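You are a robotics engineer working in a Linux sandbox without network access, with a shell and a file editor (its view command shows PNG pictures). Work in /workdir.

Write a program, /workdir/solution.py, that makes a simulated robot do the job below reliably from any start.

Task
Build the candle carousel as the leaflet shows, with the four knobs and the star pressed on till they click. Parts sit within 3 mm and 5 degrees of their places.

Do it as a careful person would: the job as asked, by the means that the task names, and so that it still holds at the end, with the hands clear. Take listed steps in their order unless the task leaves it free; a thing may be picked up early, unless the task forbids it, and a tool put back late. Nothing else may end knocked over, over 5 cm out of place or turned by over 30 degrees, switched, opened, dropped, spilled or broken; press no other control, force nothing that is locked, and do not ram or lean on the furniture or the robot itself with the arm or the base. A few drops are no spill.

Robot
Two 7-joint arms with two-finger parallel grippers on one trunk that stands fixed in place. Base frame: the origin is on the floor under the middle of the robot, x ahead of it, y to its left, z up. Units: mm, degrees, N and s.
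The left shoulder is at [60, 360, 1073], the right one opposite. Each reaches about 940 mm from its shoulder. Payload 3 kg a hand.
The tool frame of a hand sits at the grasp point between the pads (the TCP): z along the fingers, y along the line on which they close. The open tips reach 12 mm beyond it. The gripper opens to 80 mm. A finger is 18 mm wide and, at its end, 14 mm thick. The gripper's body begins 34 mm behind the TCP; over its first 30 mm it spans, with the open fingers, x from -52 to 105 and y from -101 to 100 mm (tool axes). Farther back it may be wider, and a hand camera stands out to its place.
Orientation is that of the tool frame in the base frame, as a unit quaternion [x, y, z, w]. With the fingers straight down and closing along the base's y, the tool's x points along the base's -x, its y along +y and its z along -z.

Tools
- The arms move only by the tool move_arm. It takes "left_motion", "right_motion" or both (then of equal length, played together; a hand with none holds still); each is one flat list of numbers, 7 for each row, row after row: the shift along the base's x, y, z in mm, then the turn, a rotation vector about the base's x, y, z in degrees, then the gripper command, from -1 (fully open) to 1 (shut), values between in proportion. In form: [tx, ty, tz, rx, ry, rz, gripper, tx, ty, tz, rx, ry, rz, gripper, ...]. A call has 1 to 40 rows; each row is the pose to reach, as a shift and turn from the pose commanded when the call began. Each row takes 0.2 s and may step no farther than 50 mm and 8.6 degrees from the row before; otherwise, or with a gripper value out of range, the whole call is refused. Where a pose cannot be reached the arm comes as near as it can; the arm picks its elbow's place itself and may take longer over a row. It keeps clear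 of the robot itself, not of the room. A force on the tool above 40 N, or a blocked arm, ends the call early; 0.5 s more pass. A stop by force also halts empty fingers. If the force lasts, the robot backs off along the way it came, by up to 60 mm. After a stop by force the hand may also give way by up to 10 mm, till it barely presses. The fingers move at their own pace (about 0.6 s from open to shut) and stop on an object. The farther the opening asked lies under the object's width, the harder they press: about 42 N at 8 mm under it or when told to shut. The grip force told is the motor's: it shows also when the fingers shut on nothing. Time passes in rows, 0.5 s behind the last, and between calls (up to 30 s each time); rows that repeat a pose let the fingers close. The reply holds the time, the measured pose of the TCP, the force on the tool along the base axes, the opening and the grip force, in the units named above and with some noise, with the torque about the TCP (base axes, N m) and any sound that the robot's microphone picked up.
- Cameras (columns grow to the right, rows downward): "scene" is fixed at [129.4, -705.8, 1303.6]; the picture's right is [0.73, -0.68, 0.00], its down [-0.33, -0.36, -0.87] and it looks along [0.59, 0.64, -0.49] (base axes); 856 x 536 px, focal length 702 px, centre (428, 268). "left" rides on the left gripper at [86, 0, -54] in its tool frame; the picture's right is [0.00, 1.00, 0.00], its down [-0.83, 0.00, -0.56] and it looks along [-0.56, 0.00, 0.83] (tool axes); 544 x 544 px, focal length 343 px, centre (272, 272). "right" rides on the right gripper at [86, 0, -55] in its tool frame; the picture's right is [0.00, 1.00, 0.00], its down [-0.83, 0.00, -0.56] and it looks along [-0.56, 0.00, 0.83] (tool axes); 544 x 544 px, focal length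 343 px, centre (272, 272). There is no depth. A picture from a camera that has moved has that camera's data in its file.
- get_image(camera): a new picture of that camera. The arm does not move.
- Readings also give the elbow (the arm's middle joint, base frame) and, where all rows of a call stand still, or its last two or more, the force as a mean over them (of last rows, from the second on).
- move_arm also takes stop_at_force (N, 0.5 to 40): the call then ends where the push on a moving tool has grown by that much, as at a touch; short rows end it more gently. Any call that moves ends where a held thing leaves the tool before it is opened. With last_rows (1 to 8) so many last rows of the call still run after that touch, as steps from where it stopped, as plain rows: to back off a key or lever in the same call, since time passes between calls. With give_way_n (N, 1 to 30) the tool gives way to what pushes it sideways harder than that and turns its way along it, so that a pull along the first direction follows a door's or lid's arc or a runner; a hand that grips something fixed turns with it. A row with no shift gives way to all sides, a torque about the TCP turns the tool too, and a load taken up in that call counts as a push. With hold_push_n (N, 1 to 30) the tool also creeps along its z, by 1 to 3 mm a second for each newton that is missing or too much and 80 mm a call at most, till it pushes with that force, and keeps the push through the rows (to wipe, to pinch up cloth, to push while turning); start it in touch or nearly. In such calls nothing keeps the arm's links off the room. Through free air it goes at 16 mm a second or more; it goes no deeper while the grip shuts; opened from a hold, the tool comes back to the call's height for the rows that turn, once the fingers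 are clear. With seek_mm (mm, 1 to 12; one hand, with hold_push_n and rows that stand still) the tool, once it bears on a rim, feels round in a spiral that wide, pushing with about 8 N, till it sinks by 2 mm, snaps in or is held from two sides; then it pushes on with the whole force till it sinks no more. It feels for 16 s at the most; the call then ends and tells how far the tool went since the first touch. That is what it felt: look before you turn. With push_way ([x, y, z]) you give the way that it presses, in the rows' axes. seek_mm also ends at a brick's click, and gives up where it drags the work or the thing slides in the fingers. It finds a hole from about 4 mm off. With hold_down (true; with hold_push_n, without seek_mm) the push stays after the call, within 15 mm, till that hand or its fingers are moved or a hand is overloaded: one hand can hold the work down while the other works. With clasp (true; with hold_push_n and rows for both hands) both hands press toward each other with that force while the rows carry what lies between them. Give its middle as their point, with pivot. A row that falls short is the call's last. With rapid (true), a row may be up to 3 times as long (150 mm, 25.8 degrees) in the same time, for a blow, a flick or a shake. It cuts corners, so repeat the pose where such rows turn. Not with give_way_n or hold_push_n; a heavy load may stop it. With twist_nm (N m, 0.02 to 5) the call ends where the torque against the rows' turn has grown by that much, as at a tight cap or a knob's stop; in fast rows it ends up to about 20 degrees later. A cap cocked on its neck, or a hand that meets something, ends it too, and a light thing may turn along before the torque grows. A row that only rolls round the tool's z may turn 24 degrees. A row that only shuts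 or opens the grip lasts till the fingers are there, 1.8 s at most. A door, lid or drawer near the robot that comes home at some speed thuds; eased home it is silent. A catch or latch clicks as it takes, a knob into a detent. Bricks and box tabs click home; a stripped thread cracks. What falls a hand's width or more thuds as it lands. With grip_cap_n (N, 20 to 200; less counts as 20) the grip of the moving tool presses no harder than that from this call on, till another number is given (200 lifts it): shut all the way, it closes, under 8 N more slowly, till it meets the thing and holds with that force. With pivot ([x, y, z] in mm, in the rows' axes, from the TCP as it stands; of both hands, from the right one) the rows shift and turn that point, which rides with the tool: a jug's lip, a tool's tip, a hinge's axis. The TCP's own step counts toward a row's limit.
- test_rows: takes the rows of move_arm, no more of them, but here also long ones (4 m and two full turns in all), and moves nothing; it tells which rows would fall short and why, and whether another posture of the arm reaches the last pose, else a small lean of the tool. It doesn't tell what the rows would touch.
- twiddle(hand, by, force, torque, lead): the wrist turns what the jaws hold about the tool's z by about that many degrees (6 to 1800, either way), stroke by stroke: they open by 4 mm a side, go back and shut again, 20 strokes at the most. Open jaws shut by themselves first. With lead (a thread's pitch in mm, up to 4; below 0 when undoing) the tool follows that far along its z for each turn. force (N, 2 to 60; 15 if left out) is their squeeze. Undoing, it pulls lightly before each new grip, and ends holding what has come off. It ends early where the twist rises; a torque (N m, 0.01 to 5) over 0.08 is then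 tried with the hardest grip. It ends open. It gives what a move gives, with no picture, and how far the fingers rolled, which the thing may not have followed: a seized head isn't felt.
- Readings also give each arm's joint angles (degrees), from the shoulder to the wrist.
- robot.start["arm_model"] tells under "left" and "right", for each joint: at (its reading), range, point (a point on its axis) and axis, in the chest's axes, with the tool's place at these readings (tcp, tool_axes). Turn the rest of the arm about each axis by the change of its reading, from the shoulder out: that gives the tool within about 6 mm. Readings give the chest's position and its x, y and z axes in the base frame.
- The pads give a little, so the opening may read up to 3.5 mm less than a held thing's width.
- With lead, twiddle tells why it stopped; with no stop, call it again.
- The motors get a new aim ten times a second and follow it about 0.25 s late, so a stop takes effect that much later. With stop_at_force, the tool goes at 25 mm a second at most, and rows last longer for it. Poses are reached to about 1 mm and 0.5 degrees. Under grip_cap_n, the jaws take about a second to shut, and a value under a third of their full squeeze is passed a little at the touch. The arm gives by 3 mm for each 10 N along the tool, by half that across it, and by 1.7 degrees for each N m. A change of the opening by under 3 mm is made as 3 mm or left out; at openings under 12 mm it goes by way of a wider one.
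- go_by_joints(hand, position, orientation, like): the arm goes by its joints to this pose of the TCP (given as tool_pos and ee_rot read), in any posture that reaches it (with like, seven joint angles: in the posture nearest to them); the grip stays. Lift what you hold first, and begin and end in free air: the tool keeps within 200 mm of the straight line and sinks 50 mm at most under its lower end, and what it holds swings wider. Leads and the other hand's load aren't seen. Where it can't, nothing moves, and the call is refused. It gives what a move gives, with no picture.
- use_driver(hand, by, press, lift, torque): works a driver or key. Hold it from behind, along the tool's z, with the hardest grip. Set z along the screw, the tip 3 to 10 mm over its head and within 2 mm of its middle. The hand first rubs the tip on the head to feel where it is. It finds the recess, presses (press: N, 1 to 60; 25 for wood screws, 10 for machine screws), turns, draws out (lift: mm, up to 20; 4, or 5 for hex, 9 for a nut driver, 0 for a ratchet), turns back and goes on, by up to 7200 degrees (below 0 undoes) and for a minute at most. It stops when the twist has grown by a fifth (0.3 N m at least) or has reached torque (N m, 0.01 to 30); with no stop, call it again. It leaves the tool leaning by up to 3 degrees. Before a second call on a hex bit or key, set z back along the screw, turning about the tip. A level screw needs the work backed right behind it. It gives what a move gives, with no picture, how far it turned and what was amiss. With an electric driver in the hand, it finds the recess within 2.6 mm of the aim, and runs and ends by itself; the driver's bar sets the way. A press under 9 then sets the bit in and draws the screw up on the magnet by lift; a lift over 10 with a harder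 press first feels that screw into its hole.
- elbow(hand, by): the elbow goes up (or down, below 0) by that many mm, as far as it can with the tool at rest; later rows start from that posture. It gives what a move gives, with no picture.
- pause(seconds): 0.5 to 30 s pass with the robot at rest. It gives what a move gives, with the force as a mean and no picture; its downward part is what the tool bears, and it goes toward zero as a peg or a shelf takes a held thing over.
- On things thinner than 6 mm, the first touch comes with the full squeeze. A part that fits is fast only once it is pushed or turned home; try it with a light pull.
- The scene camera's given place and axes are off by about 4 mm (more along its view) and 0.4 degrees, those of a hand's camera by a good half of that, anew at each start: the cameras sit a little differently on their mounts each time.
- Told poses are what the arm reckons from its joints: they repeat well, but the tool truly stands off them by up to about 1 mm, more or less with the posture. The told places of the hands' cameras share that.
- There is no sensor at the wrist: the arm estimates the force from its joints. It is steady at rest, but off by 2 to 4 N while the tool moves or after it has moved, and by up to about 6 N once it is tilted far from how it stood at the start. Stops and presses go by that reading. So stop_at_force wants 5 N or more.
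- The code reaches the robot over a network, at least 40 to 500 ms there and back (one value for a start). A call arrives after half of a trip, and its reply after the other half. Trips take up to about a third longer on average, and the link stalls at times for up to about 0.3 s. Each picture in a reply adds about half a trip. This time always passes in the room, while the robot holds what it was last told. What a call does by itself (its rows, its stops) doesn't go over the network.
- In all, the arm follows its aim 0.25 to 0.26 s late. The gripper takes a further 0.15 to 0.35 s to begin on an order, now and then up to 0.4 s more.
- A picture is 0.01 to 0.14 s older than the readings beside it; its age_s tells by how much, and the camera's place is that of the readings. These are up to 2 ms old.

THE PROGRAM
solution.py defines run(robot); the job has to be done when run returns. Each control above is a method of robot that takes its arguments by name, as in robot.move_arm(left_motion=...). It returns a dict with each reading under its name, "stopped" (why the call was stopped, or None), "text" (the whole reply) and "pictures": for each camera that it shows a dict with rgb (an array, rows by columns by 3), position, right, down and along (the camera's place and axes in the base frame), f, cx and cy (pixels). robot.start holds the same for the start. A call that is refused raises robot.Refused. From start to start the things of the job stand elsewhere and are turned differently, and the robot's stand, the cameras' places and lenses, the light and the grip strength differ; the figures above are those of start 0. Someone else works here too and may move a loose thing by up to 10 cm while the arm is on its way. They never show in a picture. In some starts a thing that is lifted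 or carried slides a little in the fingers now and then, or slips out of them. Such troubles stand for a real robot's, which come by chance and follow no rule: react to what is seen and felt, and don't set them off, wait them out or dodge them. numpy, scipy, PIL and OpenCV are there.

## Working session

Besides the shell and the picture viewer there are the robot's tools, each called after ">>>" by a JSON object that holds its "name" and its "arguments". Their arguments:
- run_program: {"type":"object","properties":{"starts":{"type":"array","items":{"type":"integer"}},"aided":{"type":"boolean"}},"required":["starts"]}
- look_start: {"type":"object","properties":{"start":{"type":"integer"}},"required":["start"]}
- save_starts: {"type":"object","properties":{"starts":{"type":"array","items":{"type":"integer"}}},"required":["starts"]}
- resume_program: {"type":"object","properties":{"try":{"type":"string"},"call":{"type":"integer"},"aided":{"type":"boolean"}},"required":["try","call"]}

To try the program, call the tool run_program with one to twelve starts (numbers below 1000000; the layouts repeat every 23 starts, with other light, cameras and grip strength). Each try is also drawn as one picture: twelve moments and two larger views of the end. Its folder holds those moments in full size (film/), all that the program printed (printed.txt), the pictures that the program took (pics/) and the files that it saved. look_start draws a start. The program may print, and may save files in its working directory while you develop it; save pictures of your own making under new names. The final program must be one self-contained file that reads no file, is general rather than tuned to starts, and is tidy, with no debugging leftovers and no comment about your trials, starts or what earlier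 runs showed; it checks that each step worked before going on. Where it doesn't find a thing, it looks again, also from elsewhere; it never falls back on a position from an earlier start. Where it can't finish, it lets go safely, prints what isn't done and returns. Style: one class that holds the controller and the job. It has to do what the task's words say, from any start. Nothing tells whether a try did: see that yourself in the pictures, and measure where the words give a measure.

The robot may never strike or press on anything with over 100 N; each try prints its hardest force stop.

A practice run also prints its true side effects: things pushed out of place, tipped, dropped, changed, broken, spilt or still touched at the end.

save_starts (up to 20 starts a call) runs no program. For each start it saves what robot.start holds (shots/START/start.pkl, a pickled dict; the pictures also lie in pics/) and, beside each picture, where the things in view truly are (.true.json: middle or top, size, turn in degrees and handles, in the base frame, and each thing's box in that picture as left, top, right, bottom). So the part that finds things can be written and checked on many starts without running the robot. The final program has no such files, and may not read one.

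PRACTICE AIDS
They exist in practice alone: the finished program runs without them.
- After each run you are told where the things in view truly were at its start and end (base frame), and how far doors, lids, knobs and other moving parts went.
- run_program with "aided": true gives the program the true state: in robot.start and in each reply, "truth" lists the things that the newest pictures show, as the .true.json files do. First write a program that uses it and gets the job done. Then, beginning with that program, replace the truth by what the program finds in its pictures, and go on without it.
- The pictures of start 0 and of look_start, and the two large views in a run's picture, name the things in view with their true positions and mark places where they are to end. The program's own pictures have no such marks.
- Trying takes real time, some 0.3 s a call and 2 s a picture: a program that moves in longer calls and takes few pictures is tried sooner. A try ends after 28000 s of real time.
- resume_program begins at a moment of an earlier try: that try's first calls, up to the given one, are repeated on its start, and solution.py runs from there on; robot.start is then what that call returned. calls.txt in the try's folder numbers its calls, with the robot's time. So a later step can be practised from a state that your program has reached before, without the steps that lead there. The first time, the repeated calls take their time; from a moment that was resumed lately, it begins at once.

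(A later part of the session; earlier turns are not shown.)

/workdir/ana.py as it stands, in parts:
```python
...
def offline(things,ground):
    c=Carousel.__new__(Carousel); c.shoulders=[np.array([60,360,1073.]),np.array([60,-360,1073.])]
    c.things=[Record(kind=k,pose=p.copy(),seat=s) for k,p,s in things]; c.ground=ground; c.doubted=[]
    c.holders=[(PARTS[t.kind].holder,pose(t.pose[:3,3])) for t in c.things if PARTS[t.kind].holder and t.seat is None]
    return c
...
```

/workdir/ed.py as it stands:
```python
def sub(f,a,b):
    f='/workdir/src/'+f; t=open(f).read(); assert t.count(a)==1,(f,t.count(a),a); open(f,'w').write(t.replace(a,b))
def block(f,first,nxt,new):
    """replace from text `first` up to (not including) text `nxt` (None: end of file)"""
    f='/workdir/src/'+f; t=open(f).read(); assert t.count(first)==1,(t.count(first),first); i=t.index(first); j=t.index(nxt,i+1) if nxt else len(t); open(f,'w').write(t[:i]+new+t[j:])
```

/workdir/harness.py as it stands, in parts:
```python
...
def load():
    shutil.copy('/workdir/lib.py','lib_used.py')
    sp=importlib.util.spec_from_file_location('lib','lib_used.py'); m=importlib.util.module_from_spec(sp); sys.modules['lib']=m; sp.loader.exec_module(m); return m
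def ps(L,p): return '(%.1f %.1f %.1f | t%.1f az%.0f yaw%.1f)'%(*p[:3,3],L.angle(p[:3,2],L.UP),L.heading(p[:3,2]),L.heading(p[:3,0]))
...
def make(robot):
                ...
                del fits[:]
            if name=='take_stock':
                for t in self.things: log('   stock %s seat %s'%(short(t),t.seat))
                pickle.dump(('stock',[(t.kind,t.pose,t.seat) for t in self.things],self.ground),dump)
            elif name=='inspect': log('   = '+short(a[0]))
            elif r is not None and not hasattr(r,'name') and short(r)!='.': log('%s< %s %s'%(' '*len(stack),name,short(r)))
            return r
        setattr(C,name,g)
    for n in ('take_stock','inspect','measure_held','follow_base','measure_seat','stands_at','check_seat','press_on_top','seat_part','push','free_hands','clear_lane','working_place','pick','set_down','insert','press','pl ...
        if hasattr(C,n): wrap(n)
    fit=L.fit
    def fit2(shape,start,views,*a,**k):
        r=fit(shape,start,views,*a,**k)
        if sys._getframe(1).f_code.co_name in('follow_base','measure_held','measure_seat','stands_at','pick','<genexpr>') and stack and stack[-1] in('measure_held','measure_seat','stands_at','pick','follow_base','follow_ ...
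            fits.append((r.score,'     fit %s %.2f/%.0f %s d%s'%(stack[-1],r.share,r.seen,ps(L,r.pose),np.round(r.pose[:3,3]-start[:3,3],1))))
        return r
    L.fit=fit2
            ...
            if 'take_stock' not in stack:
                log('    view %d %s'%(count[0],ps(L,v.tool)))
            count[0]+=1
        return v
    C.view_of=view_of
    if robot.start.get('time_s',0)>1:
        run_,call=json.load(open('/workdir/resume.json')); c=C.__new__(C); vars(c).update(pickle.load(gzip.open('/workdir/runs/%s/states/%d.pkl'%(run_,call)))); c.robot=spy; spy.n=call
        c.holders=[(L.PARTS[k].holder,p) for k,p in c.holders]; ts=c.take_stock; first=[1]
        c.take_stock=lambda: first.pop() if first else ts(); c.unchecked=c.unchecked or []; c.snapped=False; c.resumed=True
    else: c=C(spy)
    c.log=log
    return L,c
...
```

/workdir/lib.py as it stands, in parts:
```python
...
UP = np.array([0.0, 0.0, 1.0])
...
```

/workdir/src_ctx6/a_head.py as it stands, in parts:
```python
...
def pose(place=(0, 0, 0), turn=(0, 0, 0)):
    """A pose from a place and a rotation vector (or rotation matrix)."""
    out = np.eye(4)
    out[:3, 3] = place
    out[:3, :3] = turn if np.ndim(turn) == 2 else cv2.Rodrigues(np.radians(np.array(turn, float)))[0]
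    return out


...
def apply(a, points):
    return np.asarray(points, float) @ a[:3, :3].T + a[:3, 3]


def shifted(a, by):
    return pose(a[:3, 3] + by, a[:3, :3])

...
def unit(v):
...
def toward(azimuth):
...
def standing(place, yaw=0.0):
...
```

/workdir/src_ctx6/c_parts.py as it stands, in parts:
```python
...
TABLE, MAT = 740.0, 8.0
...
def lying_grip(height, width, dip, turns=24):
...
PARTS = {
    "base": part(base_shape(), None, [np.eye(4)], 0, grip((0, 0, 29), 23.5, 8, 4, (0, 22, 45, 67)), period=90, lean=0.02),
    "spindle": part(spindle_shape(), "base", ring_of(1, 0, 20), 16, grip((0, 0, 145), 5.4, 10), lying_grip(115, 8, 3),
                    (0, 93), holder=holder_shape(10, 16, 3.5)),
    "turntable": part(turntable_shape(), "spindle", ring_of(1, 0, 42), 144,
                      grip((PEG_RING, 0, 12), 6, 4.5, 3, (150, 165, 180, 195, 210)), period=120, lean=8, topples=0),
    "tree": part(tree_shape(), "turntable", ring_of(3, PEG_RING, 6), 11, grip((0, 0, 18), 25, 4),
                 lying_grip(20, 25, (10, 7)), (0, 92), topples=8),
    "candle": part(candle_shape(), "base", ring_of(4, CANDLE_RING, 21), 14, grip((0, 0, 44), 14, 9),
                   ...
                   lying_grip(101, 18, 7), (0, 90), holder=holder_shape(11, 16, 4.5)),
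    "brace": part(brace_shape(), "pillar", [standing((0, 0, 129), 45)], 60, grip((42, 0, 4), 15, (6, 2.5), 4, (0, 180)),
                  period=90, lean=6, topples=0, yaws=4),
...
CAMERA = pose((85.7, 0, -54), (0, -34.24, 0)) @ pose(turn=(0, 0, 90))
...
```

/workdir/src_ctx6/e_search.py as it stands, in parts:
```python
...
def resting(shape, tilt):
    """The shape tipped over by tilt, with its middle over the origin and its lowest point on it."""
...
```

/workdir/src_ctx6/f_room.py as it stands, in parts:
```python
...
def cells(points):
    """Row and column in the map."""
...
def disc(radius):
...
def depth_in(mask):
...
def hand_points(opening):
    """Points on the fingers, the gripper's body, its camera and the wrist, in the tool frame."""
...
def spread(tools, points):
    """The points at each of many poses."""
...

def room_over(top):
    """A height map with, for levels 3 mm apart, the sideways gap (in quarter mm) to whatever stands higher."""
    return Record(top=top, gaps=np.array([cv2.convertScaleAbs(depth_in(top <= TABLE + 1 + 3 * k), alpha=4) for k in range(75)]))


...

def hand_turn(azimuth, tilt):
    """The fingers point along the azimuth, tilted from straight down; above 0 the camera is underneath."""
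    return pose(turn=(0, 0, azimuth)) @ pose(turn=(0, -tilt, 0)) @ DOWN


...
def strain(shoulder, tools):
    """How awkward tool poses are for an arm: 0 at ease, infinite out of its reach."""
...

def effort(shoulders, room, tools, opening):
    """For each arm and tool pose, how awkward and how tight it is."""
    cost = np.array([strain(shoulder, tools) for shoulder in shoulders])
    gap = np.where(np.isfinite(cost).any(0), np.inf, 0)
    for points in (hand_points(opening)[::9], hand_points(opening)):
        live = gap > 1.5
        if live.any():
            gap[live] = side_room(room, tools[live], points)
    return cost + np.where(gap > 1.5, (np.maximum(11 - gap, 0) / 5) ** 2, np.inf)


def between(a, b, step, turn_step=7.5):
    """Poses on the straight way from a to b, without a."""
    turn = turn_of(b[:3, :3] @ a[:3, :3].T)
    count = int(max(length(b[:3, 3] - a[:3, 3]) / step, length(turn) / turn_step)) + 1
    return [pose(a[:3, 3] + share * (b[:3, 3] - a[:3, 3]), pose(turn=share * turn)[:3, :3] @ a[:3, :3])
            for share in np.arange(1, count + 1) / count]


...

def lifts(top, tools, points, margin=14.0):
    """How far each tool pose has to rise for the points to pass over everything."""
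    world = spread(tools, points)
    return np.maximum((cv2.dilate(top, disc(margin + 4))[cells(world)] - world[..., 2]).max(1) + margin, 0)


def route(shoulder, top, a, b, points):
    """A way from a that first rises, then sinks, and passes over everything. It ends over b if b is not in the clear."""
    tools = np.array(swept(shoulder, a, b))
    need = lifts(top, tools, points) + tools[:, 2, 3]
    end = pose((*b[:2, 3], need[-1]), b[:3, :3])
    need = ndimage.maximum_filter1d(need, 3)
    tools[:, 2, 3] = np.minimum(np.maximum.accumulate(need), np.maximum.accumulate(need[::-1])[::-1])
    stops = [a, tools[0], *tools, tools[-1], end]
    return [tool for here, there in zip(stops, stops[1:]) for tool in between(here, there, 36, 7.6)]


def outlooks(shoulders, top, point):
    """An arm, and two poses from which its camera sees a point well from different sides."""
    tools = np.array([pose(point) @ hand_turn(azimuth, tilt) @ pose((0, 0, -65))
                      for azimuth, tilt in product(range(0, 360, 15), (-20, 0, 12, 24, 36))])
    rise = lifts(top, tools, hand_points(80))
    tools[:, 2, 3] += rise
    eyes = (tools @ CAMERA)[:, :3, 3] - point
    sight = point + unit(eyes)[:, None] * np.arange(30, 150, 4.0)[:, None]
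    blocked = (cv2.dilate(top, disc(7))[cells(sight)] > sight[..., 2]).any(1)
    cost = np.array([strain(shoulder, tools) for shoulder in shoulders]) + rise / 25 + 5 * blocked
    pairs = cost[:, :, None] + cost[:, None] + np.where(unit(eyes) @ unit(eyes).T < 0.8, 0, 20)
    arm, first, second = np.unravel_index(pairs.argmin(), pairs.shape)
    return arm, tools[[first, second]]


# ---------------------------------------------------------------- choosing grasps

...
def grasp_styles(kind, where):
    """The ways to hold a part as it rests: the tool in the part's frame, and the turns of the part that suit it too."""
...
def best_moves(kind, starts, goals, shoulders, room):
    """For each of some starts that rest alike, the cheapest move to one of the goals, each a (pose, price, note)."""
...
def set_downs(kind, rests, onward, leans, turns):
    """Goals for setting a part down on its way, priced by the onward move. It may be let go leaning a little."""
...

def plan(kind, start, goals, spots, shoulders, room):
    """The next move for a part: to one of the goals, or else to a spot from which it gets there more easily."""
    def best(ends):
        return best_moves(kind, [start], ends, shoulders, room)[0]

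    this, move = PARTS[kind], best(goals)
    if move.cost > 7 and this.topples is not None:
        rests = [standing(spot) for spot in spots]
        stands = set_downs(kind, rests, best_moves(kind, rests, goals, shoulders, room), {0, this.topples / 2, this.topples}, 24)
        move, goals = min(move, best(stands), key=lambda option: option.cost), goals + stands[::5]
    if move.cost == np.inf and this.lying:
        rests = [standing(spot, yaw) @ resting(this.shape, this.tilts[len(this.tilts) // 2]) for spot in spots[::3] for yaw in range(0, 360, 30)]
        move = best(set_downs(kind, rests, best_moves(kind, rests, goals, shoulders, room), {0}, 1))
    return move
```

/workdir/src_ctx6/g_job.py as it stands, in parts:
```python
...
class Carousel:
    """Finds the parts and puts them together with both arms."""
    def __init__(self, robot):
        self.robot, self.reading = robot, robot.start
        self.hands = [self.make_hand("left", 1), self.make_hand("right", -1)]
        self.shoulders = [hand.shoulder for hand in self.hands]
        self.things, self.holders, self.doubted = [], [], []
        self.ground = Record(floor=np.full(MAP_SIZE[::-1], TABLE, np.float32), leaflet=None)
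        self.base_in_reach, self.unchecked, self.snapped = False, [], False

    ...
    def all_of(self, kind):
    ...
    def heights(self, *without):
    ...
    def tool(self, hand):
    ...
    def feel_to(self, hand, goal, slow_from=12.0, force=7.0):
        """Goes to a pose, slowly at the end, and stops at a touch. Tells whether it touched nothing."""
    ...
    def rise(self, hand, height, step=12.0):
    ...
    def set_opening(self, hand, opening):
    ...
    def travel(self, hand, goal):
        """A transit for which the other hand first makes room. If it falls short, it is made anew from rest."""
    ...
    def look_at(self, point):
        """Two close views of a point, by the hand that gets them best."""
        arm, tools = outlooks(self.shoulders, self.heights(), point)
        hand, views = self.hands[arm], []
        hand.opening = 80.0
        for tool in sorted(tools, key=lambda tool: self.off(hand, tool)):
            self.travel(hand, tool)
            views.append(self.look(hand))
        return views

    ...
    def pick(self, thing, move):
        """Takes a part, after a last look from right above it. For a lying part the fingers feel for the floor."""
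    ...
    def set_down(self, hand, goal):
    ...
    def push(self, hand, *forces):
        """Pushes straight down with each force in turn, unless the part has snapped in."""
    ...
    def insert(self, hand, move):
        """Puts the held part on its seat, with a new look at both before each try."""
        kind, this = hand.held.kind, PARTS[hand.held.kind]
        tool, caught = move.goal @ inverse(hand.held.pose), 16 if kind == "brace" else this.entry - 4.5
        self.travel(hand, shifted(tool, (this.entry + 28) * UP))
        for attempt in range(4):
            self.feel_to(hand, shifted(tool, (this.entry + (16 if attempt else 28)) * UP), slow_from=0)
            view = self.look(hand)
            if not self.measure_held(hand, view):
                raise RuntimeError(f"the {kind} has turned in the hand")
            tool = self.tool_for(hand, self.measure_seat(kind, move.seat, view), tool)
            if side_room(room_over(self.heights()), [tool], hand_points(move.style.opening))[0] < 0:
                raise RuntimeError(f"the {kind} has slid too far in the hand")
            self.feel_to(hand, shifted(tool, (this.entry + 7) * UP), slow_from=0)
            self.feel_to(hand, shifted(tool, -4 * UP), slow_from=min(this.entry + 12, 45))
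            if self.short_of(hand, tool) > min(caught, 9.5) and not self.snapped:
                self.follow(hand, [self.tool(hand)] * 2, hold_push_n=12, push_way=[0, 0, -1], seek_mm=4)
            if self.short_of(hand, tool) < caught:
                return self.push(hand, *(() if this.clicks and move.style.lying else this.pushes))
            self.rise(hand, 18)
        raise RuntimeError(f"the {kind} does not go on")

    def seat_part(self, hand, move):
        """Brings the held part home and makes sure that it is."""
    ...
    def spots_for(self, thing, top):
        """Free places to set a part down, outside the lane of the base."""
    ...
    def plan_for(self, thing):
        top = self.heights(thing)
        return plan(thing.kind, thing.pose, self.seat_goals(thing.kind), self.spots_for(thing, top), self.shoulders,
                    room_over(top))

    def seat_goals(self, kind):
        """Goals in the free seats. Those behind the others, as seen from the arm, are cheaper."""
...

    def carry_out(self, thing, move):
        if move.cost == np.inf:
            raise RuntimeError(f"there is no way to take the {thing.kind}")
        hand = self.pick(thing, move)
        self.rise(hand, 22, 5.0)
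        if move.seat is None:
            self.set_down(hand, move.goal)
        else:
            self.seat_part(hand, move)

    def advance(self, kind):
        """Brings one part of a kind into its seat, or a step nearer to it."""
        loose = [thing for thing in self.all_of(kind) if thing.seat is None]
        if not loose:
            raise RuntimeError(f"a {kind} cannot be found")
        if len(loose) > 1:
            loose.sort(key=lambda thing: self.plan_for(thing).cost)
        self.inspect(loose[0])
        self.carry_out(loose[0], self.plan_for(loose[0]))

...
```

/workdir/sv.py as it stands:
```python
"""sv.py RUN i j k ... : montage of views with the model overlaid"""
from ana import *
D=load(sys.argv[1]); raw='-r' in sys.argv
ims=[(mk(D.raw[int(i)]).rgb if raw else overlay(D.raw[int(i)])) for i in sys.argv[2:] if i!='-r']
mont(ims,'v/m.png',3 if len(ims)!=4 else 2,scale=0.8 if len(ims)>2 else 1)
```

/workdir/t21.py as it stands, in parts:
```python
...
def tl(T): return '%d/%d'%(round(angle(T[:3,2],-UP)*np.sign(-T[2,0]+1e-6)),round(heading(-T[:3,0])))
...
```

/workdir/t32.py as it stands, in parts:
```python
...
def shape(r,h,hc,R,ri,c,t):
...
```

```bash
cd /workdir && n=$(grep -n "STATE call 304" runs/015_start19/log.txt | cut -d: -f1); sed -n "$((n+8)),$((n+52))p" runs/015_start19/log.txt | sed "s/stopped in row \([0-9]*\) ([a-z]* hand): the force on the tool changed by as much as was asked[^{]*/TOUCH@\1 /" | cut -c1-260
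```

```text
   = pillar(834.5 -60.4 749.8 | t0.2 az30 yaw0.0)
 > plan_for pillar(834.5 -60.4 749.8 | t0.2 az30 yaw0.0)  [969]
 < plan_for move[0.7 arm1 seat3 open34 pick(834.9 -60.2 857.3 | t162.2 az15 yaw-165.0) put(597.5 83.5 867.5 | t162.0 az34 yaw-145.5)]
 > pick pillar(834.5 -60.4 749.8 | t0.2 az30 yaw0.0) move[0.7 arm1 seat3 open34 pick(834.9 -60.2 857.3 | t162.2 az15 yaw-165.0) put(597.5 83.5 867.5 | t162.0 az34 yaw-145.5)]  [969]
  #309 768s r n14 d(14.0 21.7 7.1) -> [834.2, -60.2, 877.3] F[1.3, 1.6, 0.5] w33.7 j[21, 58, 0, 62, -4, 42, 9]  
    view 89 (834.2 -60.2 877.3 | t162.4 az14 yaw-164.8)
  #311 771s r n12 d(0.7 -0.2 -20.0){'stop_at_force': 6} -> [834.9, -60.7, 857.4] F[0.0, 1.4, 0.9] w33.7 j[21, 60, 0, 62, -3, 41, 8]  
  #312 773s r n3 d(0.0 0.0 0.0) -> [835.4, -60.5, 856.9] F[0.4, 0.5, 0.3] w16.6 j[21, 60, 0, 62, -3, 40, 8]  
     fit pick 0.65/926 (834.8 -60.3 749.8 | t0.1 az-10 yaw-0.0) d[0.2 0.1 0. ]
  #313 774s r n6 d(0.0 0.0 22.0) -> [835.2, -60.5, 878.6] F[0.6, 1.2, 0.2] w16.6 j[21, 58, 1, 63, -3, 42, 8]  
 > seat_part right move[0.7 arm1 seat3 open34 pick(834.9 -60.2 857.3 | t162.2 az15 yaw-165.0) put(597.5 83.5 867.5 | t162.0 az34 yaw-145.5)]  [978]
  > insert right move[0.7 arm1 seat3 open34 pick(834.9 -60.2 857.3 | t162.2 az15 yaw-165.0) put(597.5 83.5 867.5 | t162.0 az34 yaw-145.5)]  [978]
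  #314 778s r n16 d(-237.7 144.1 43.9) -> [596.7, 83.8, 922.8] F[1.2, 0.8, 0.4] w16.6 j[34, 29, 6, 107, -9, 27, 12]  
  #315 779s r n3 d(0.8 -0.2 -13.7){'stop_at_force': 7.0} -> [598.3, 83.8, 909.0] F[2.7, 0.8, 2.2] w16.6 j[34, 30, 6, 107, -10, 25, 12]  
    view 90 (598.0 83.8 909.2 | t161.8 az34 yaw-145.5)
   > measure_held right .  [985]
     fit measure_held 0.69/949 (597.8 83.6 802.7 | t0.5 az-146 yaw34.5) d[-0.6 -0.3  0.7]
   < measure_held True
   > measure_seat pillar 3 .  [985]
    > follow_base .  [985]
     fit follow_base 0.54/2478 (643.1 138.1 739.6 | t0.0 az-107 yaw-85.5) d[ 0.  -0.1 -0.4]
    < follow_base True
   < measure_seat (597.2 84.3 760.0 | t0.0 az0 yaw-85.5)
  #317 782s r n5 d(-0.0 1.3 -21.6){'stop_at_force': 7.0} -> [598.3, 84.4, 887.3] F[0.5, 1.5, -0.3] w16.6 j[34, 33, 5, 107, -10, 24, 13]  
  #318 787s r n21 d(-0.0 0.7 -24.9){'stop_at_force': 7.0} -> [598.0, 85.2, 866.9] F[-0.6, 0.7, 0.8] w16.6 j[35, 35, 5, 106, -11, 22, 13] TOUCH@21 
   > push right 13  [996]
  #319 789s r n20 d(0.0 0.0 -23.0){'stop_at_force': 12.2} -> [598.5, 85.7, 867.0] F[-0.3, 0.6, 0.6] w16.6 j[35, 35, 5, 106, -11, 22, 13] TOUCH@8 
  > let_go right  [1001]
  #320 790s r n3 d(0.0 0.0 0.0) -> [598.5, 85.7, 866.9] F[-0.3, 0.7, 0.3] w33.7 j[35, 35, 5, 106, -11, 22, 13]  
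  < let_go (597.3 84.7 760.6 | t0.1 az62 yaw34.4)
  #321 792s r n5 d(0.0 0.0 45.0) -> [598.1, 85.5, 911.7] F[1.4, 2.5, -0.3] w33.7 j[34, 30, 6, 107, -10, 26, 12]  
    view 91 (598.0 85.6 911.6 | t162.4 az34 yaw-145.5)
  > follow_base .  [1009]
     fit follow_base 0.46/2574 (642.2 137.2 739.5 | t0.0 az-136 yaw-86.3) d[ 0.1 -0.  -0.5]
  < follow_base True
  > check_seat pillar(595.5 84.1 760.0 | t0.0 az0 yaw33.5) .  [1009]
   > stands_at pillar(595.5 84.1 760.0 | t0.0 az0 yaw33.5) .  [1009]
     fit stands_at 0.17/852 (593.6 79.8 769.9 | t1.7 az72 yaw33.5) d[-1.8 -4.3 -2.1]
   > look_at [595.5  84.1 824. ]  [1009]
  #323 796s r n10 d(-2.6 -1.4 -22.7) -> [595.5, 84.3, 888.7] F[0.9, 0.0, -0.2] w79.9 j[36, 37, 4, 92, -3, 51, 27]  
    view 92 (595.1 84.3 889.1 | t179.8 az32 yaw-165.0)
  #325 800s r n16 d(-0.0 -0.2 0.3) -> [595.7, 83.7, 889.3] F[2.1, 2.3, 0.3] w79.9 j[25, 39, 18, 92, -14, 52, -42]  
    view 93 (595.8 83.7 889.3 | t179.7 az-29 yaw-90.0)
   > stands_at pillar(595.5 84.1 760.0 | t0.0 az0 yaw33.5) .  [1016]
     fit stands_at 0.13/1586 (591.4 79.8 758.6 | t2.5 az42 yaw33.5) d[-4.1 -4.3 -1.4]
```

```bash
cd /workdir && cat > exp.py <<'E'
def experiment(c):
    import cv2
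    r=c.robot; h=c.hands[1]; c.reading=r.start; h.opening=0.0
    def shot(n):
        for cam in ('right','scene'):
            p=r.get_image(camera=cam)['pictures'][cam]; cv2.imwrite('x_%s_%s.png'%(n,cam),p['rgb'][...,::-1])
    shot(0)
    c.feel_to(h,shifted(c.tool(h),np.array([0,0.7,-24.9])),slow_from=26); shot(1)
    c.push(h,13); shot(2)
    c.set_opening(h,34); shot(3)
    c.rise(h,45); shot(4)
E
echo '["015_start19",304]' > resume.json; cat solution.py; sed -n '/#31[6-9]\|#32[01]/p' runs/015_start19/calls.txt | head; sed -n 316,323p runs/015_start19/calls.txt | cut -c1-200; python sv.py 015_start19 90 91 -r
```

```text
import sys; sys.path.insert(0,'/workdir')
from harness import run
316 779.5 s get_image
317 782.0 s move_arm
318 786.8 s move_arm
319 788.9 s move_arm
320 790.3 s move_arm
321 792.0 s move_arm
322 792.1 s get_image
323 796.0 s move_arm
```

>>> {"name": "resume_program", "arguments": {"try": "015_start19", "call": 317}}

```text
start 19: the program ran to its end; ended at 795 s after 14 calls; force stops 0; side effects: none; picture: runs/017_start19/film.png
truly, at the start (base frame, mm): carousel base middle [756.0, 134.0, 758.0], turned -86.0 degrees; steel spindle middle [826.0, 300.0, 833.0], turned -91.0 degrees; white turntable middle [670.0, 481.0, 769.0], turned -32.0 degrees; fir tree middle [835.0, 349.0, 775.0], turned -122.0 degrees; fir tree middle [787.0, 348.0, 775.0], turned 151.0 degrees; fir tree middle [596.0, 242.0, 767.0], turned -54.0 degrees; turned pillar middle [835.0, -60.0, 814.0], turned -90.0 degrees; turned pillar middle [835.0, -115.0, 814.0], turned -90.0 degrees; turned pillar middle [775.0, -60.0, 814.0], turned -90.0 degrees; turned pillar middle [775.0, -115.0, 814.0], turned -90.0 degrees; red cross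 brace middle [864.0, -276.0, 756.0], turned -73.0 degrees; little red candle middle [680.0, -70.0, 778.0], turned -90.0 degrees; little red candle middle [680.0, -136.0, 778.0], turned -90.0 degrees; little red candle middle [680.0, -202.0, 778.0], turned -90.0 degrees; little red candle middle [680.0, -268.0, 778.0], turned -90.0 degrees; fan wheel middle [851.0, 508.0, 759.0], turned 79.0 degrees
truly, at the end (base frame, mm): carousel base middle [643.0, 137.0, 758.0], turned -86.0 degrees; steel spindle middle [643.0, 137.0, 843.0], turned -150.0 degrees; white turntable middle [643.0, 137.0, 795.0], turned 26.0 degrees; fir tree middle [609.0, 140.0, 815.0], turned -142.0 degrees; fir tree middle [661.0, 164.0, 815.0], turned 16.0 degrees; fir tree middle [657.0, 108.0, 815.0], turned 60.0 degrees; turned pillar middle [597.0, 84.0, 824.0], turned -70.0 degrees; turned pillar middle [589.0, 183.0, 824.0], turned -116.0 degrees; turned pillar middle [688.0, 191.0, 824.0], turned -123.0 degrees; turned pillar middle [695.0, 92.0, 824.0], turned -25.0 degrees; little red candle middle [724.0, 143.0, 791.0], turned -86.0 degrees; little red candle middle [637.0, 218.0, 791.0], turned -114.0 degrees; little red candle middle [562.0, 131.0, 791.0], turned -70.0 degrees; little red candle middle [649.0, 57.0, 791.0], turned -41.0 degrees; fan wheel middle [851.0, 508.0, 759.0], turned 79.0 degrees; pillar knob middle [667.0, -11.0, 749.0], turned -1.0 degrees
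```

```bash
cd /workdir && cat > exp.py <<'E'
def experiment(c):
    import cv2
    r=c.robot; h=c.hands[1]; c.reading=r.start; h.opening=0.0
    for cam in ('right','scene'):
        p=r.get_image(camera=cam)['pictures'][cam]; cv2.imwrite('x_%s.png'%(cam),p['rgb'][...,::-1])
E
```

```text
(no output)
```

>>> {"name": "resume_program", "arguments": {"try": "015_start19", "call": 319}}

```text
start 19: the program ran to its end; ended at 790 s after 2 calls; force stops 0; side effects: carousel pillar0 is still touched; picture: runs/018_start19/film.png
truly, at the start (base frame, mm): carousel base middle [756.0, 134.0, 758.0], turned -86.0 degrees; steel spindle middle [826.0, 300.0, 833.0], turned -91.0 degrees; white turntable middle [670.0, 481.0, 769.0], turned -32.0 degrees; fir tree middle [835.0, 349.0, 775.0], turned -122.0 degrees; fir tree middle [787.0, 348.0, 775.0], turned 151.0 degrees; fir tree middle [596.0, 242.0, 767.0], turned -54.0 degrees; turned pillar middle [835.0, -60.0, 814.0], turned -90.0 degrees; turned pillar middle [835.0, -115.0, 814.0], turned -90.0 degrees; turned pillar middle [775.0, -60.0, 814.0], turned -90.0 degrees; turned pillar middle [775.0, -115.0, 814.0], turned -90.0 degrees; red cross brace middle [864.0, -276.0, 756.0], turned -73.0 degrees; little red candle middle [680.0, -70.0, 778.0], turned -90.0 degrees; little red candle middle [680.0, -136.0, 778.0], turned -90.0 degrees; little red candle middle [680.0, -202.0, 778.0], turned -90.0 degrees; little red candle middle [680.0, -268.0, 778.0], turned -90.0 degrees; fan wheel middle [851.0, 508.0, 759.0], turned 79.0 degrees
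truly, at the end (base frame, mm): carousel base middle [643.0, 137.0, 758.0], turned -86.0 degrees; steel spindle middle [643.0, 137.0, 843.0], turned -150.0 degrees; white turntable middle [643.0, 137.0, 795.0], turned 26.0 degrees; fir tree middle [609.0, 140.0, 815.0], turned -142.0 degrees; fir tree middle [661.0, 164.0, 815.0], turned 16.0 degrees; fir tree middle [657.0, 108.0, 815.0], turned 60.0 degrees; turned pillar middle [598.0, 85.0, 824.0], turned -70.0 degrees; turned pillar middle [589.0, 183.0, 824.0], turned -116.0 degrees; turned pillar middle [688.0, 191.0, 824.0], turned -123.0 degrees; turned pillar middle [695.0, 92.0, 824.0], turned -25.0 degrees; little red candle middle [724.0, 143.0, 791.0], turned -86.0 degrees; little red candle middle [637.0, 218.0, 791.0], turned -114.0 degrees; little red candle middle [562.0, 131.0, 791.0], turned -70.0 degrees; little red candle middle [649.0, 57.0, 791.0], turned -41.0 degrees; fan wheel middle [851.0, 508.0, 759.0], turned 79.0 degrees; pillar knob middle [667.0, -11.0, 749.0], turned -1.0 degrees
```

>>> {"name": "resume_program", "arguments": {"try": "015_start19", "call": 320}}

```text
start 19: the program ran to its end; ended at 791 s after 2 calls; force stops 0; side effects: none; picture: runs/019_start19/film.png
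truly, at the start (base frame, mm): carousel base middle [756.0, 134.0, 758.0], turned -86.0 degrees; steel spindle middle [826.0, 300.0, 833.0], turned -91.0 degrees; white turntable middle [670.0, 481.0, 769.0], turned -32.0 degrees; fir tree middle [835.0, 349.0, 775.0], turned -122.0 degrees; fir tree middle [787.0, 348.0, 775.0], turned 151.0 degrees; fir tree middle [596.0, 242.0, 767.0], turned -54.0 degrees; turned pillar middle [835.0, -60.0, 814.0], turned -90.0 degrees; turned pillar middle [835.0, -115.0, 814.0], turned -90.0 degrees; turned pillar middle [775.0, -60.0, 814.0], turned -90.0 degrees; turned pillar middle [775.0, -115.0, 814.0], turned -90.0 degrees; red cross brace middle [864.0, -276.0, 756.0], turned -73.0 degrees; little red candle middle [680.0, -70.0, 778.0], turned -90.0 degrees; little red candle middle [680.0, -136.0, 778.0], turned -90.0 degrees; little red candle middle [680.0, -202.0, 778.0], turned -90.0 degrees; little red candle middle [680.0, -268.0, 778.0], turned -90.0 degrees; fan wheel middle [851.0, 508.0, 759.0], turned 79.0 degrees
truly, at the end (base frame, mm): carousel base middle [641.0, 136.0, 758.0], turned -86.0 degrees; steel spindle middle [642.0, 136.0, 843.0], turned -150.0 degrees; white turntable middle [642.0, 135.0, 795.0], turned 26.0 degrees; fir tree middle [609.0, 137.0, 815.0], turned -141.0 degrees; fir tree middle [661.0, 163.0, 815.0], turned 14.0 degrees; fir tree middle [657.0, 106.0, 815.0], turned 63.0 degrees; turned pillar middle [584.0, 70.0, 830.0], turned -31.0 degrees; turned pillar middle [585.0, 185.0, 825.0], turned -115.0 degrees; turned pillar middle [639.0, 198.0, 782.0], turned -53.0 degrees; turned pillar middle [694.0, 90.0, 824.0], turned -23.0 degrees; little red candle middle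 [722.0, 141.0, 791.0], turned -87.0 degrees; little red candle middle [636.0, 217.0, 791.0], turned -115.0 degrees; little red candle middle [561.0, 131.0, 791.0], turned -71.0 degrees; little red candle middle [647.0, 55.0, 791.0], turned -42.0 degrees; fan wheel middle [851.0, 508.0, 759.0], turned 79.0 degrees; pillar knob middle [667.0, -11.0, 749.0], turned -1.0 degrees
```

```bash
cd /workdir && cat > exp.py <<'E'
def experiment(c):
    import cv2
    r=c.robot; h=c.hands[1]; c.reading=r.start; h.opening=0.0
    def shot(n):
        p=r.get_image(camera='right')['pictures']['right']; cv2.imwrite('x_%s.png'%n,p['rgb'][...,::-1])
    c.set_opening(h,0); c.set_opening(h,0); shot(0)
    c.set_opening(h,34); shot(1)
E
```

```text
(no output)
```

>>> {"name": "resume_program", "arguments": {"try": "015_start19", "call": 319}}

```text
start 19: the program ran to its end; ended at 794 s after 5 calls; force stops 0; side effects: none; picture: runs/020_start19/film.png
truly, at the start (base frame, mm): carousel base middle [756.0, 134.0, 758.0], turned -86.0 degrees; steel spindle middle [826.0, 300.0, 833.0], turned -91.0 degrees; white turntable middle [670.0, 481.0, 769.0], turned -32.0 degrees; fir tree middle [835.0, 349.0, 775.0], turned -122.0 degrees; fir tree middle [787.0, 348.0, 775.0], turned 151.0 degrees; fir tree middle [596.0, 242.0, 767.0], turned -54.0 degrees; turned pillar middle [835.0, -60.0, 814.0], turned -90.0 degrees; turned pillar middle [835.0, -115.0, 814.0], turned -90.0 degrees; turned pillar middle [775.0, -60.0, 814.0], turned -90.0 degrees; turned pillar middle [775.0, -115.0, 814.0], turned -90.0 degrees; red cross brace middle [864.0, -276.0, 756.0], turned -73.0 degrees; little red candle middle [680.0, -70.0, 778.0], turned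 -90.0 degrees; little red candle middle [680.0, -136.0, 778.0], turned -90.0 degrees; little red candle middle [680.0, -202.0, 778.0], turned -90.0 degrees; little red candle middle [680.0, -268.0, 778.0], turned -90.0 degrees; fan wheel middle [851.0, 508.0, 759.0], turned 79.0 degrees
truly, at the end (base frame, mm): carousel base middle [643.0, 137.0, 758.0], turned -86.0 degrees; steel spindle middle [643.0, 137.0, 843.0], turned -150.0 degrees; white turntable middle [643.0, 137.0, 795.0], turned 26.0 degrees; fir tree middle [609.0, 140.0, 815.0], turned -142.0 degrees; fir tree middle [661.0, 164.0, 815.0], turned 16.0 degrees; fir tree middle [657.0, 108.0, 815.0], turned 60.0 degrees; turned pillar middle [597.0, 84.0, 824.0], turned -70.0 degrees; turned pillar middle [589.0, 183.0, 824.0], turned -116.0 degrees; turned pillar middle [688.0, 191.0, 824.0], turned -123.0 degrees; turned pillar middle [695.0, 92.0, 824.0], turned -25.0 degrees; little red candle middle [724.0, 143.0, 791.0], turned -86.0 degrees; little red candle middle [637.0, 218.0, 791.0], turned -114.0 degrees; little red candle middle [562.0, 131.0, 791.0], turned -70.0 degrees; little red candle middle [649.0, 57.0, 791.0], turned -41.0 degrees; fan wheel middle [851.0, 508.0, 759.0], turned 79.0 degrees; pillar knob middle [667.0, -11.0, 749.0], turned -1.0 degrees
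```

```bash
cd /workdir && rm exp.py && cat > e1.py <<'E'
from ed import *
block('f_room.py','def room_over(top):','def hand_turn(','''def arm_points(shoulder, tools):
    """For each tool pose, points on the underside of the wrist's housing and the forearm, with the elbow up."""
    z = tools[:, :3, 2]
    bend = tools[:, :3, 3] - 207 * z
    back = unit(unit(shoulder - bend) + 0.45 * UP)
    across = unit(np.cross(z, back))
    centres = [bend + 88 * np.cross(across, z) + aside * across + behind * back
               for aside, behind in ((-70, 0), (0, 0), (70, 0), (0, 110), (70, 110), (0, 220))]
    bowl = [radius * toward(azimuth) - depth * UP for radius, depth, step in ((0, 66, 360), (28, 58, 45), (55, 38, 24))
            for azimuth in range(0, 360, step)]
    return (np.stack(centres, 1)[:, :, None] + bowl).reshape(len(tools), -1, 3)


def room_over(top, shunned=()):
    """A height map with, for levels 3 mm apart, the sideways gap (in quarter mm) to whatever stands higher.
    shunned: tool poses that should not be used again if there are others."""
    gaps = [cv2.convertScaleAbs(depth_in(top <= TABLE + 1 + 3 * k), alpha=4) for k in range(75)]
    return Record(top=top, gaps=np.array(gaps), shunned=shunned)


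def side_room(room, world):
    """For each set of points, the gap between them and whatever stands higher than they do."""
    rows, columns = cells(world)
    above = (world[..., 2] - room.top[rows, columns]).min(1) > 0.6
    levels = np.clip(np.ceil((world[..., 2] - TABLE - 1) / 3).astype(np.int32), 0, len(room.gaps) - 1)
    return above * (room.gaps[levels, rows, columns].min(1) / 4 - 1)


''')
block('f_room.py','def effort(','def between(','''def tightness(gap):
    return np.where(gap > 1.5, (np.maximum(11 - gap, 0) / 5) ** 2, np.inf)


def effort(shoulders, room, tools, opening):
    """For each arm and tool pose, how awkward and how tight it is."""
    cost = np.array([strain(shoulder, tools) for shoulder in shoulders])
    gap = np.where(np.isfinite(cost).any(0), np.inf, 0)
    for points in (hand_points(opening)[::9], hand_points(opening)):
        live = gap > 1.5
        if live.any():
            gap[live] = side_room(room, spread(tools[live], points))
    cost += tightness(gap)
    for shoulder, arm_cost in zip(shoulders, cost):
        live = np.isfinite(arm_cost)
        if live.any():
            arm_cost[live] += tightness(side_room(room, arm_points(shoulder, tools[live])) / 3 - 3)
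    for tool in room.shunned:
        cost += 2 * (np.linalg.norm((tools - tool) * (100, 100, 100, 2), axis=(1, 2)) < 45)
    return cost


''')
block('f_room.py','def lifts(','def route(','''def lifts(shoulder, top, tools, points, margin=14.0):
    """How far each tool pose has to rise for the points and the arm to pass over everything."""
    world = np.concatenate([spread(tools, points), arm_points(shoulder, tools)], axis=1)
    return np.maximum((cv2.dilate(top, disc(margin + 4))[cells(world)] - world[..., 2]).max(1) + margin, 0)


''')
sub('f_room.py','need = lifts(top, tools, points)','need = lifts(shoulder, top, tools, points)')
block('f_room.py','def outlooks(','# ---------------------------------------------------------------- choosing','''def outlooks(shoulder, top, point):
    """Two poses from which an arm's camera sees a point well from different sides, and their cost."""
    tools = np.array([pose(point) @ hand_turn(azimuth, tilt) @ pose((0, 0, -65))
                      for azimuth, tilt in product(range(0, 360, 15), (-20, 0, 12, 24, 36))])
    rise = lifts(shoulder, top, tools, hand_points(80))
    tools[:, 2, 3] += rise
    eyes = unit((tools @ CAMERA)[:, :3, 3] - point)
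    sight = point + eyes[:, None] * np.arange(30, 150, 4.0)[:, None]
    blocked = (cv2.dilate(top, disc(7))[cells(sight)] > sight[..., 2]).any(1)
    cost = strain(shoulder, tools) + rise / 25 + 5 * blocked
    pairs = cost[:, None] + cost + np.where(eyes @ eyes.T < 0.8, 0, 20)
    return Record(cost=pairs.min(), tools=tools[list(np.unravel_index(pairs.argmin(), pairs.shape))])


''')
block('f_room.py','def plan(kind',None,'''def cheapest(options):
    return min(options, key=lambda option: option.cost)


def plan(kind, start, goals, spots, shoulders, room):
    """The next move for a part: to one of the goals, or else to a spot from which it gets there more easily."""
    def best(ends):
        return best_moves(kind, [start], ends, shoulders, room)[0]

    def by_way_of(rests, leans, turns):
        return set_downs(kind, rests, best_moves(kind, rests, goals, shoulders, room), leans, turns)

    this, move, stands = PARTS[kind], best(goals), []
    if move.cost > 7 and this.topples is not None:
        stands = by_way_of([standing(spot) for spot in spots], {0, this.topples / 2, this.topples}, 24)
        move = cheapest([move, best(stands)])
    if move.cost > 10 and this.lying:
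        goals, flat = goals + stands[::5], resting(this.shape, this.tilts[len(this.tilts) // 2])
        rests = [standing(spot, yaw) @ flat for spot in spots[::3] for yaw in range(0, 360, 30)]
        move = cheapest([move, best(by_way_of(rests, {0}, 1))])
    return move


def plan_shove(kind, start, table, shoulders, room):
    """A push with the shut fingers that gets a part out of a corner: the arm, the first tool pose and the shift."""
    skin, inland = apply(start, PARTS[kind].shape.skin), depth_in(table)
    middle, low, high, options = skin.mean(0), skin[:, 2].min(), skin[:, 2].max(), [Record(cost=np.inf)]
    for azimuth in range(0, 360, 15):
        way = toward(azimuth)
        path = skin + way * np.arange(10, 36, 5)[:, None, None] + 2 * UP
        if (room.top[cells(path)] > path[..., 2]).any() or inland[cells(path[-1])].min() < 25:
            continue
        behind = middle + way * (((skin - middle) @ way).min() - 19)
        tools = np.array([pose((*(behind + aside * toward(azimuth + 90))[:2], height + 12)) @ hand_turn(azimuth + turn, 0)
                          for height, aside, turn in product((low + 3, middle[2], high - 5), (0, -6, 6), range(0, 360, 90))])
        cost = np.max([effort(shoulders, room, pose(gone * way) @ tools, 0) for gone in (0, 12, 24, 36)], axis=0)
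        cost += (tools[:, 2, 3] - low) / 10 + np.linalg.norm((tools[:, :3, 3] - behind)[:, :2], axis=1) / 6
        arm, best = np.unravel_index(cost.argmin(), cost.shape)
        cost = cost[arm, best] - min(side_room(room, path[-1:])[0], 30) / 5
        options.append(Record(cost=cost, arm=arm, tool=tools[best], shift=36 * way))
    return cheapest(options)
''')
sub('g_job.py','''        arm, tools = outlooks(self.shoulders, self.heights(), point)
        hand, views = self.hands[arm], []
        hand.opening = 80.0
        for tool in sorted(tools,''','''        top, views = self.heights(), []
        options = [(outlooks(hand.shoulder, top, point), hand) for hand in self.hands]
        best, hand = min(options, key=lambda option: option[0].cost)
        hand.opening = 80.0
        for tool in sorted(best.tools,''')
sub('g_job.py','side_room(room_over(self.heights()), [tool], hand_points(move.style.opening))[0] < 0','side_room(room_over(self.heights()), spread([tool], hand_points(move.style.opening)))[0] < 0')
sub('g_job.py','self.things, self.holders, self.doubted = [], [], []','self.things, self.holders, self.doubted, self.tried = [], [], [], []')
sub('g_job.py','''                    room_over(top))

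    def seat_goals''','''                    room_over(top, self.tried))

    def seat_goals''')
block('g_job.py','    def carry_out(','    def advance(','''    def shove(self, thing):
        """Pushes a part that the fingers cannot get round into the open."""
        push = plan_shove(thing.kind, thing.pose, self.ground.table, self.shoulders,
                          room_over(self.heights(thing), self.tried))
        if push.cost == np.inf:
            raise RuntimeError(f"there is no way to take the {thing.kind}")
        hand = self.hands[push.arm]
        hand.opening = 0.0
        self.tried.append(push.tool)
        self.travel(hand, shifted(push.tool, 20 * UP))
        if self.feel_to(hand, push.tool, force=6):
            self.feel_to(hand, shifted(push.tool, push.shift), slow_from=50, force=8)
            thing.pose = shifted(thing.pose, 0.8 * (self.tool(hand) - push.tool)[:3, 3] * (1, 1, 0))
        self.rise(hand, 30)

    def carry_out(self, thing, move):
        if move.cost == np.inf:
            return self.shove(thing)
        self.tried.append(move.start @ move.style.grasp)
        hand = self.pick(thing, move)
        self.tried.append(move.goal @ move.style.grasp)
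        self.rise(hand, 22, 5.0)
        if move.seat is None:
            self.set_down(hand, move.goal)
        else:
            self.seat_part(hand, move)
            self.tried = []

''')
sub('c_parts.py','lying_grip(20, 25, (10, 7))','lying_grip(20, 25, (10, 7, 3))')
sub('c_parts.py','15, (6, 2.5), 4','15, (10, 6, 2.5), 4')
E
python e1.py && python build.py && sed -i 's/c.doubted=\[\]/c.doubted=[]; c.tried=[]/' ana.py && sed -i "s/c.snapped=False; c.resumed=True/c.snapped=False; c.resumed=True; c.tried=[]/; s/'tap_home','follow_turntable'/'shove','follow_turntable'/" harness.py && cat > t48.py <<'E'
from t21 import *
import gzip
def state(run,n):
    c=Carousel.__new__(Carousel); vars(c).update(pickle.load(gzip.open(f'runs/{run}/states/{n}.pkl'))); c.tried=[]
    c.holders=[(PARTS[k].holder,p) for k,p in c.holders]; return c
def ms(m): return 'NOWAY' if m.cost==np.inf else '[%.1f %s %s>%s seat %s goal %s]'%(m.cost,'LR'[m.arm],tl(m.start@m.style.grasp),tl(m.goal@m.style.grasp),m.seat,ps(m.goal))
if __name__=='__main__':
  for run,n,k in(('015_start10',443,'star'),('015_start12',153,'tree'),('015_start5',457,'knob')):
    c=state(run,n); x=[t for t in c.all_of(k) if t.seat is None][0]; t=time.time(); m=c.plan_for(x); print(run,ps(x.pose),ms(m),'%.0fs'%(time.time()-t))
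    t=time.time(); s=plan_shove(k,x.pose,c.ground.table,c.shoulders,room_over(c.heights(x)))
    if s.cost<np.inf:
        x.pose=shifted(x.pose,0.8*s.shift); print('  shove',round(s.cost,1),s.arm,ps(s.tool),s.shift.round(),'%.0fs'%(time.time()-t),ms(c.plan_for(x)))
E
python t48.py
```

```text
015_start10 (763.0 314.2 759.5 | t100.6 az-110 yaw-18.7) [9.3 L -10/70>-12/-33 seat None goal (726.4 319.7 761.6 | t101.0 az150 yaw-120.0)] 1s
  shove -4.5 0 (788.7 296.2 764.5 | t180.0 az-15 yaw165.0) [-35.   9.   0.] 1s [9.3 L 0/70>7/-31 seat None goal (726.4 319.7 761.6 | t101.0 az150 yaw-120.0)]
015_start12 (727.6 147.5 751.9 | t87.6 az157 yaw-113.0) [5.5 L 18/-23>-69/87 seat 0 goal (631.7 53.9 786.2 | t0.8 az-122 yaw-1.8)] 1s
  shove -3.4 0 (673.0 190.8 764.8 | t180.0 az-45 yaw135.0) [ 25. -25.   0.] 0s [5.7 L 18/-23>-69/87 seat 0 goal (631.7 53.9 786.2 | t0.8 az-122 yaw-1.8)]
015_start5 (678.3 -166.5 757.6 | t87.7 az175 yaw-94.9) NOWAY 3s
  shove -3.4 1 (696.1 -181.7 774.5 | t180.0 az60 yaw-120.0) [-31.  18.   0.] 0s NOWAY
```

```bash
cd /workdir && cat > t49.py <<'E'
from t48 import *
c=state('015_start5',457); x=[t for t in c.all_of('knob') if t.seat is None][0]
print([p[:2,3].round().tolist() for _,p in c.holders])
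for sh in((-25,14,0),(-40,0,0),(-80,0,0)):
  p=shifted(x.pose,np.array(sh)); top=c.heights(x); room=room_over(top); print(sh,len(c.spots_for(x,top)),top[cells(p[:3,3])])
  for st in grasp_styles('knob',p):
    T=p@st.turns@st.grasp; g=side_room(room,spread(T,hand_points(st.opening))); e=effort(c.shoulders,room,T,st.opening)
    print('   ',tl(T[0]),st.opening,'gap %.1f'%g.max(),e.min(1).round(1),'low %.1f'%spread(T[:1],hand_points(st.opening))[...,2].min(),end=';')
  print()
E
python t49.py | cut -c1-900
```

```text
[[822.0, 232.0], [789.0, -161.0], [787.0, -105.0], [848.0, -158.0], [846.0, -103.0], [699.0, -252.0], [692.0, -120.0], [695.0, -186.0], [701.0, -318.0]]
(-25, 14, 0) 20 748.0
    -45/-7 35 gap -0.0 [inf inf] low 748.4;    -45/-7 28 gap -0.0 [inf inf] low 748.5;    -32/-6 35 gap -0.0 [inf inf] low 748.4;    -32/-6 28 gap -0.0 [inf inf] low 748.5;    -20/-6 35 gap -0.0 [inf inf] low 748.4;    -20/-6 28 gap -0.0 [inf inf] low 748.5;    -10/-5 35 gap -0.0 [inf inf] low 748.4;    -10/-5 28 gap -0.0 [inf inf] low 748.5;    -2/-5 35 gap -0.0 [inf inf] low 748.4;    -2/-5 28 gap -0.0 [inf inf] low 748.5;    10/-5 35 gap -0.0 [inf inf] low 748.4;    10/-5 28 gap -0.0 [inf inf] low 748.5;    18/-4 35 gap -0.0 [inf inf] low 748.4;    18/-4 28 gap -0.0 [inf inf] low 748.5;    25/-4 35 gap -0.0 [inf inf] low 748.4;    25/-4 28 gap -0.0 [inf inf] low 748.5;    30/-4 35 gap -0.0 [inf inf] low 748.4;    30/-4 28 gap -0.0 [inf inf] low 748.5;    34/-4 35 gap -0.0 [inf inf] low 748.4;    34/-4 28 gap -0.0 [inf inf] low 748.5;    -45/177 35 gap -0.0 [inf inf] low 748.4;    -45/
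(-40, 0, 0) 20 748.0
    -45/-7 35 gap -0.0 [inf inf] low 748.4;    -45/-7 28 gap -0.0 [inf inf] low 748.5;    -32/-6 35 gap -0.0 [inf inf] low 748.4;    -32/-6 28 gap -0.0 [inf inf] low 748.5;    -20/-6 35 gap -0.0 [inf inf] low 748.4;    -20/-6 28 gap -0.0 [inf inf] low 748.5;    -10/-5 35 gap -0.0 [inf inf] low 748.4;    -10/-5 28 gap -0.0 [inf inf] low 748.5;    -2/-5 35 gap -0.0 [inf inf] low 748.4;    -2/-5 28 gap -0.0 [inf inf] low 748.5;    10/-5 35 gap -0.0 [inf inf] low 748.4;    10/-5 28 gap -0.0 [inf inf] low 748.5;    18/-4 35 gap -0.0 [inf inf] low 748.4;    18/-4 28 gap -0.0 [inf inf] low 748.5;    25/-4 35 gap -0.0 [inf inf] low 748.4;    25/-4 28 gap -0.0 [inf inf] low 748.5;    30/-4 35 gap -0.0 [inf inf] low 748.4;    30/-4 28 gap -0.0 [inf inf] low 748.5;    34/-4 35 gap -0.0 [inf inf] low 748.4;    34/-4 28 gap -0.0 [inf inf] low 748.5;    -45/177 35 gap -0.0 [inf inf] low 748.4;    -45/
(-80, 0, 0) 20 748.0
    -45/-7 35 gap 29.2 [inf 1.2] low 748.4;    -45/-7 28 gap 29.2 [inf 1.2] low 748.5;    -32/-6 35 gap 38.0 [inf 0.6] low 748.4;    -32/-6 28 gap 38.0 [inf 0.6] low 748.5;    -20/-6 35 gap 38.0 [inf 0.3] low 748.4;    -20/-6 28 gap 38.0 [inf 0.3] low 748.5;    -10/-5 35 gap 5.0 [inf 1.6] low 748.4;    -10/-5 28 gap 5.0 [inf 1.6] low 748.5;    -2/-5 35 gap 2.0 [4.5 3.4] low 748.4;    -2/-5 28 gap 2.0 [4.5 3.4] low 748.5;    10/-5 35 gap 44.2 [0.1 0.1] low 748.4;    10/-5 28 gap 44.2 [0.1 0.1] low 748.5;    18/-4 35 gap 46.8 [0.3 0.2] low 748.4;    18/-4 28 gap 46.8 [0.3 0.2] low 748.5;    25/-4 35 gap 49.5 [0.5 0.4] low 748.4;    25/-4 28 gap 49.5 [0.5 0.4] low 748.5;    30/-4 35 gap 52.8 [0.6 0.6] low 748.4;    30/-4 28 gap 52.8 [0.6 0.6] low 748.5;    34/-4 35 gap 53.0 [0.8 0.7] low 748.4;    34/-4 28 gap 53.0 [0.8 0.7] low 748.5;    -45/177 35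 gap 59.0 [1.7 1.9] low 748.4;    -45/177 
```

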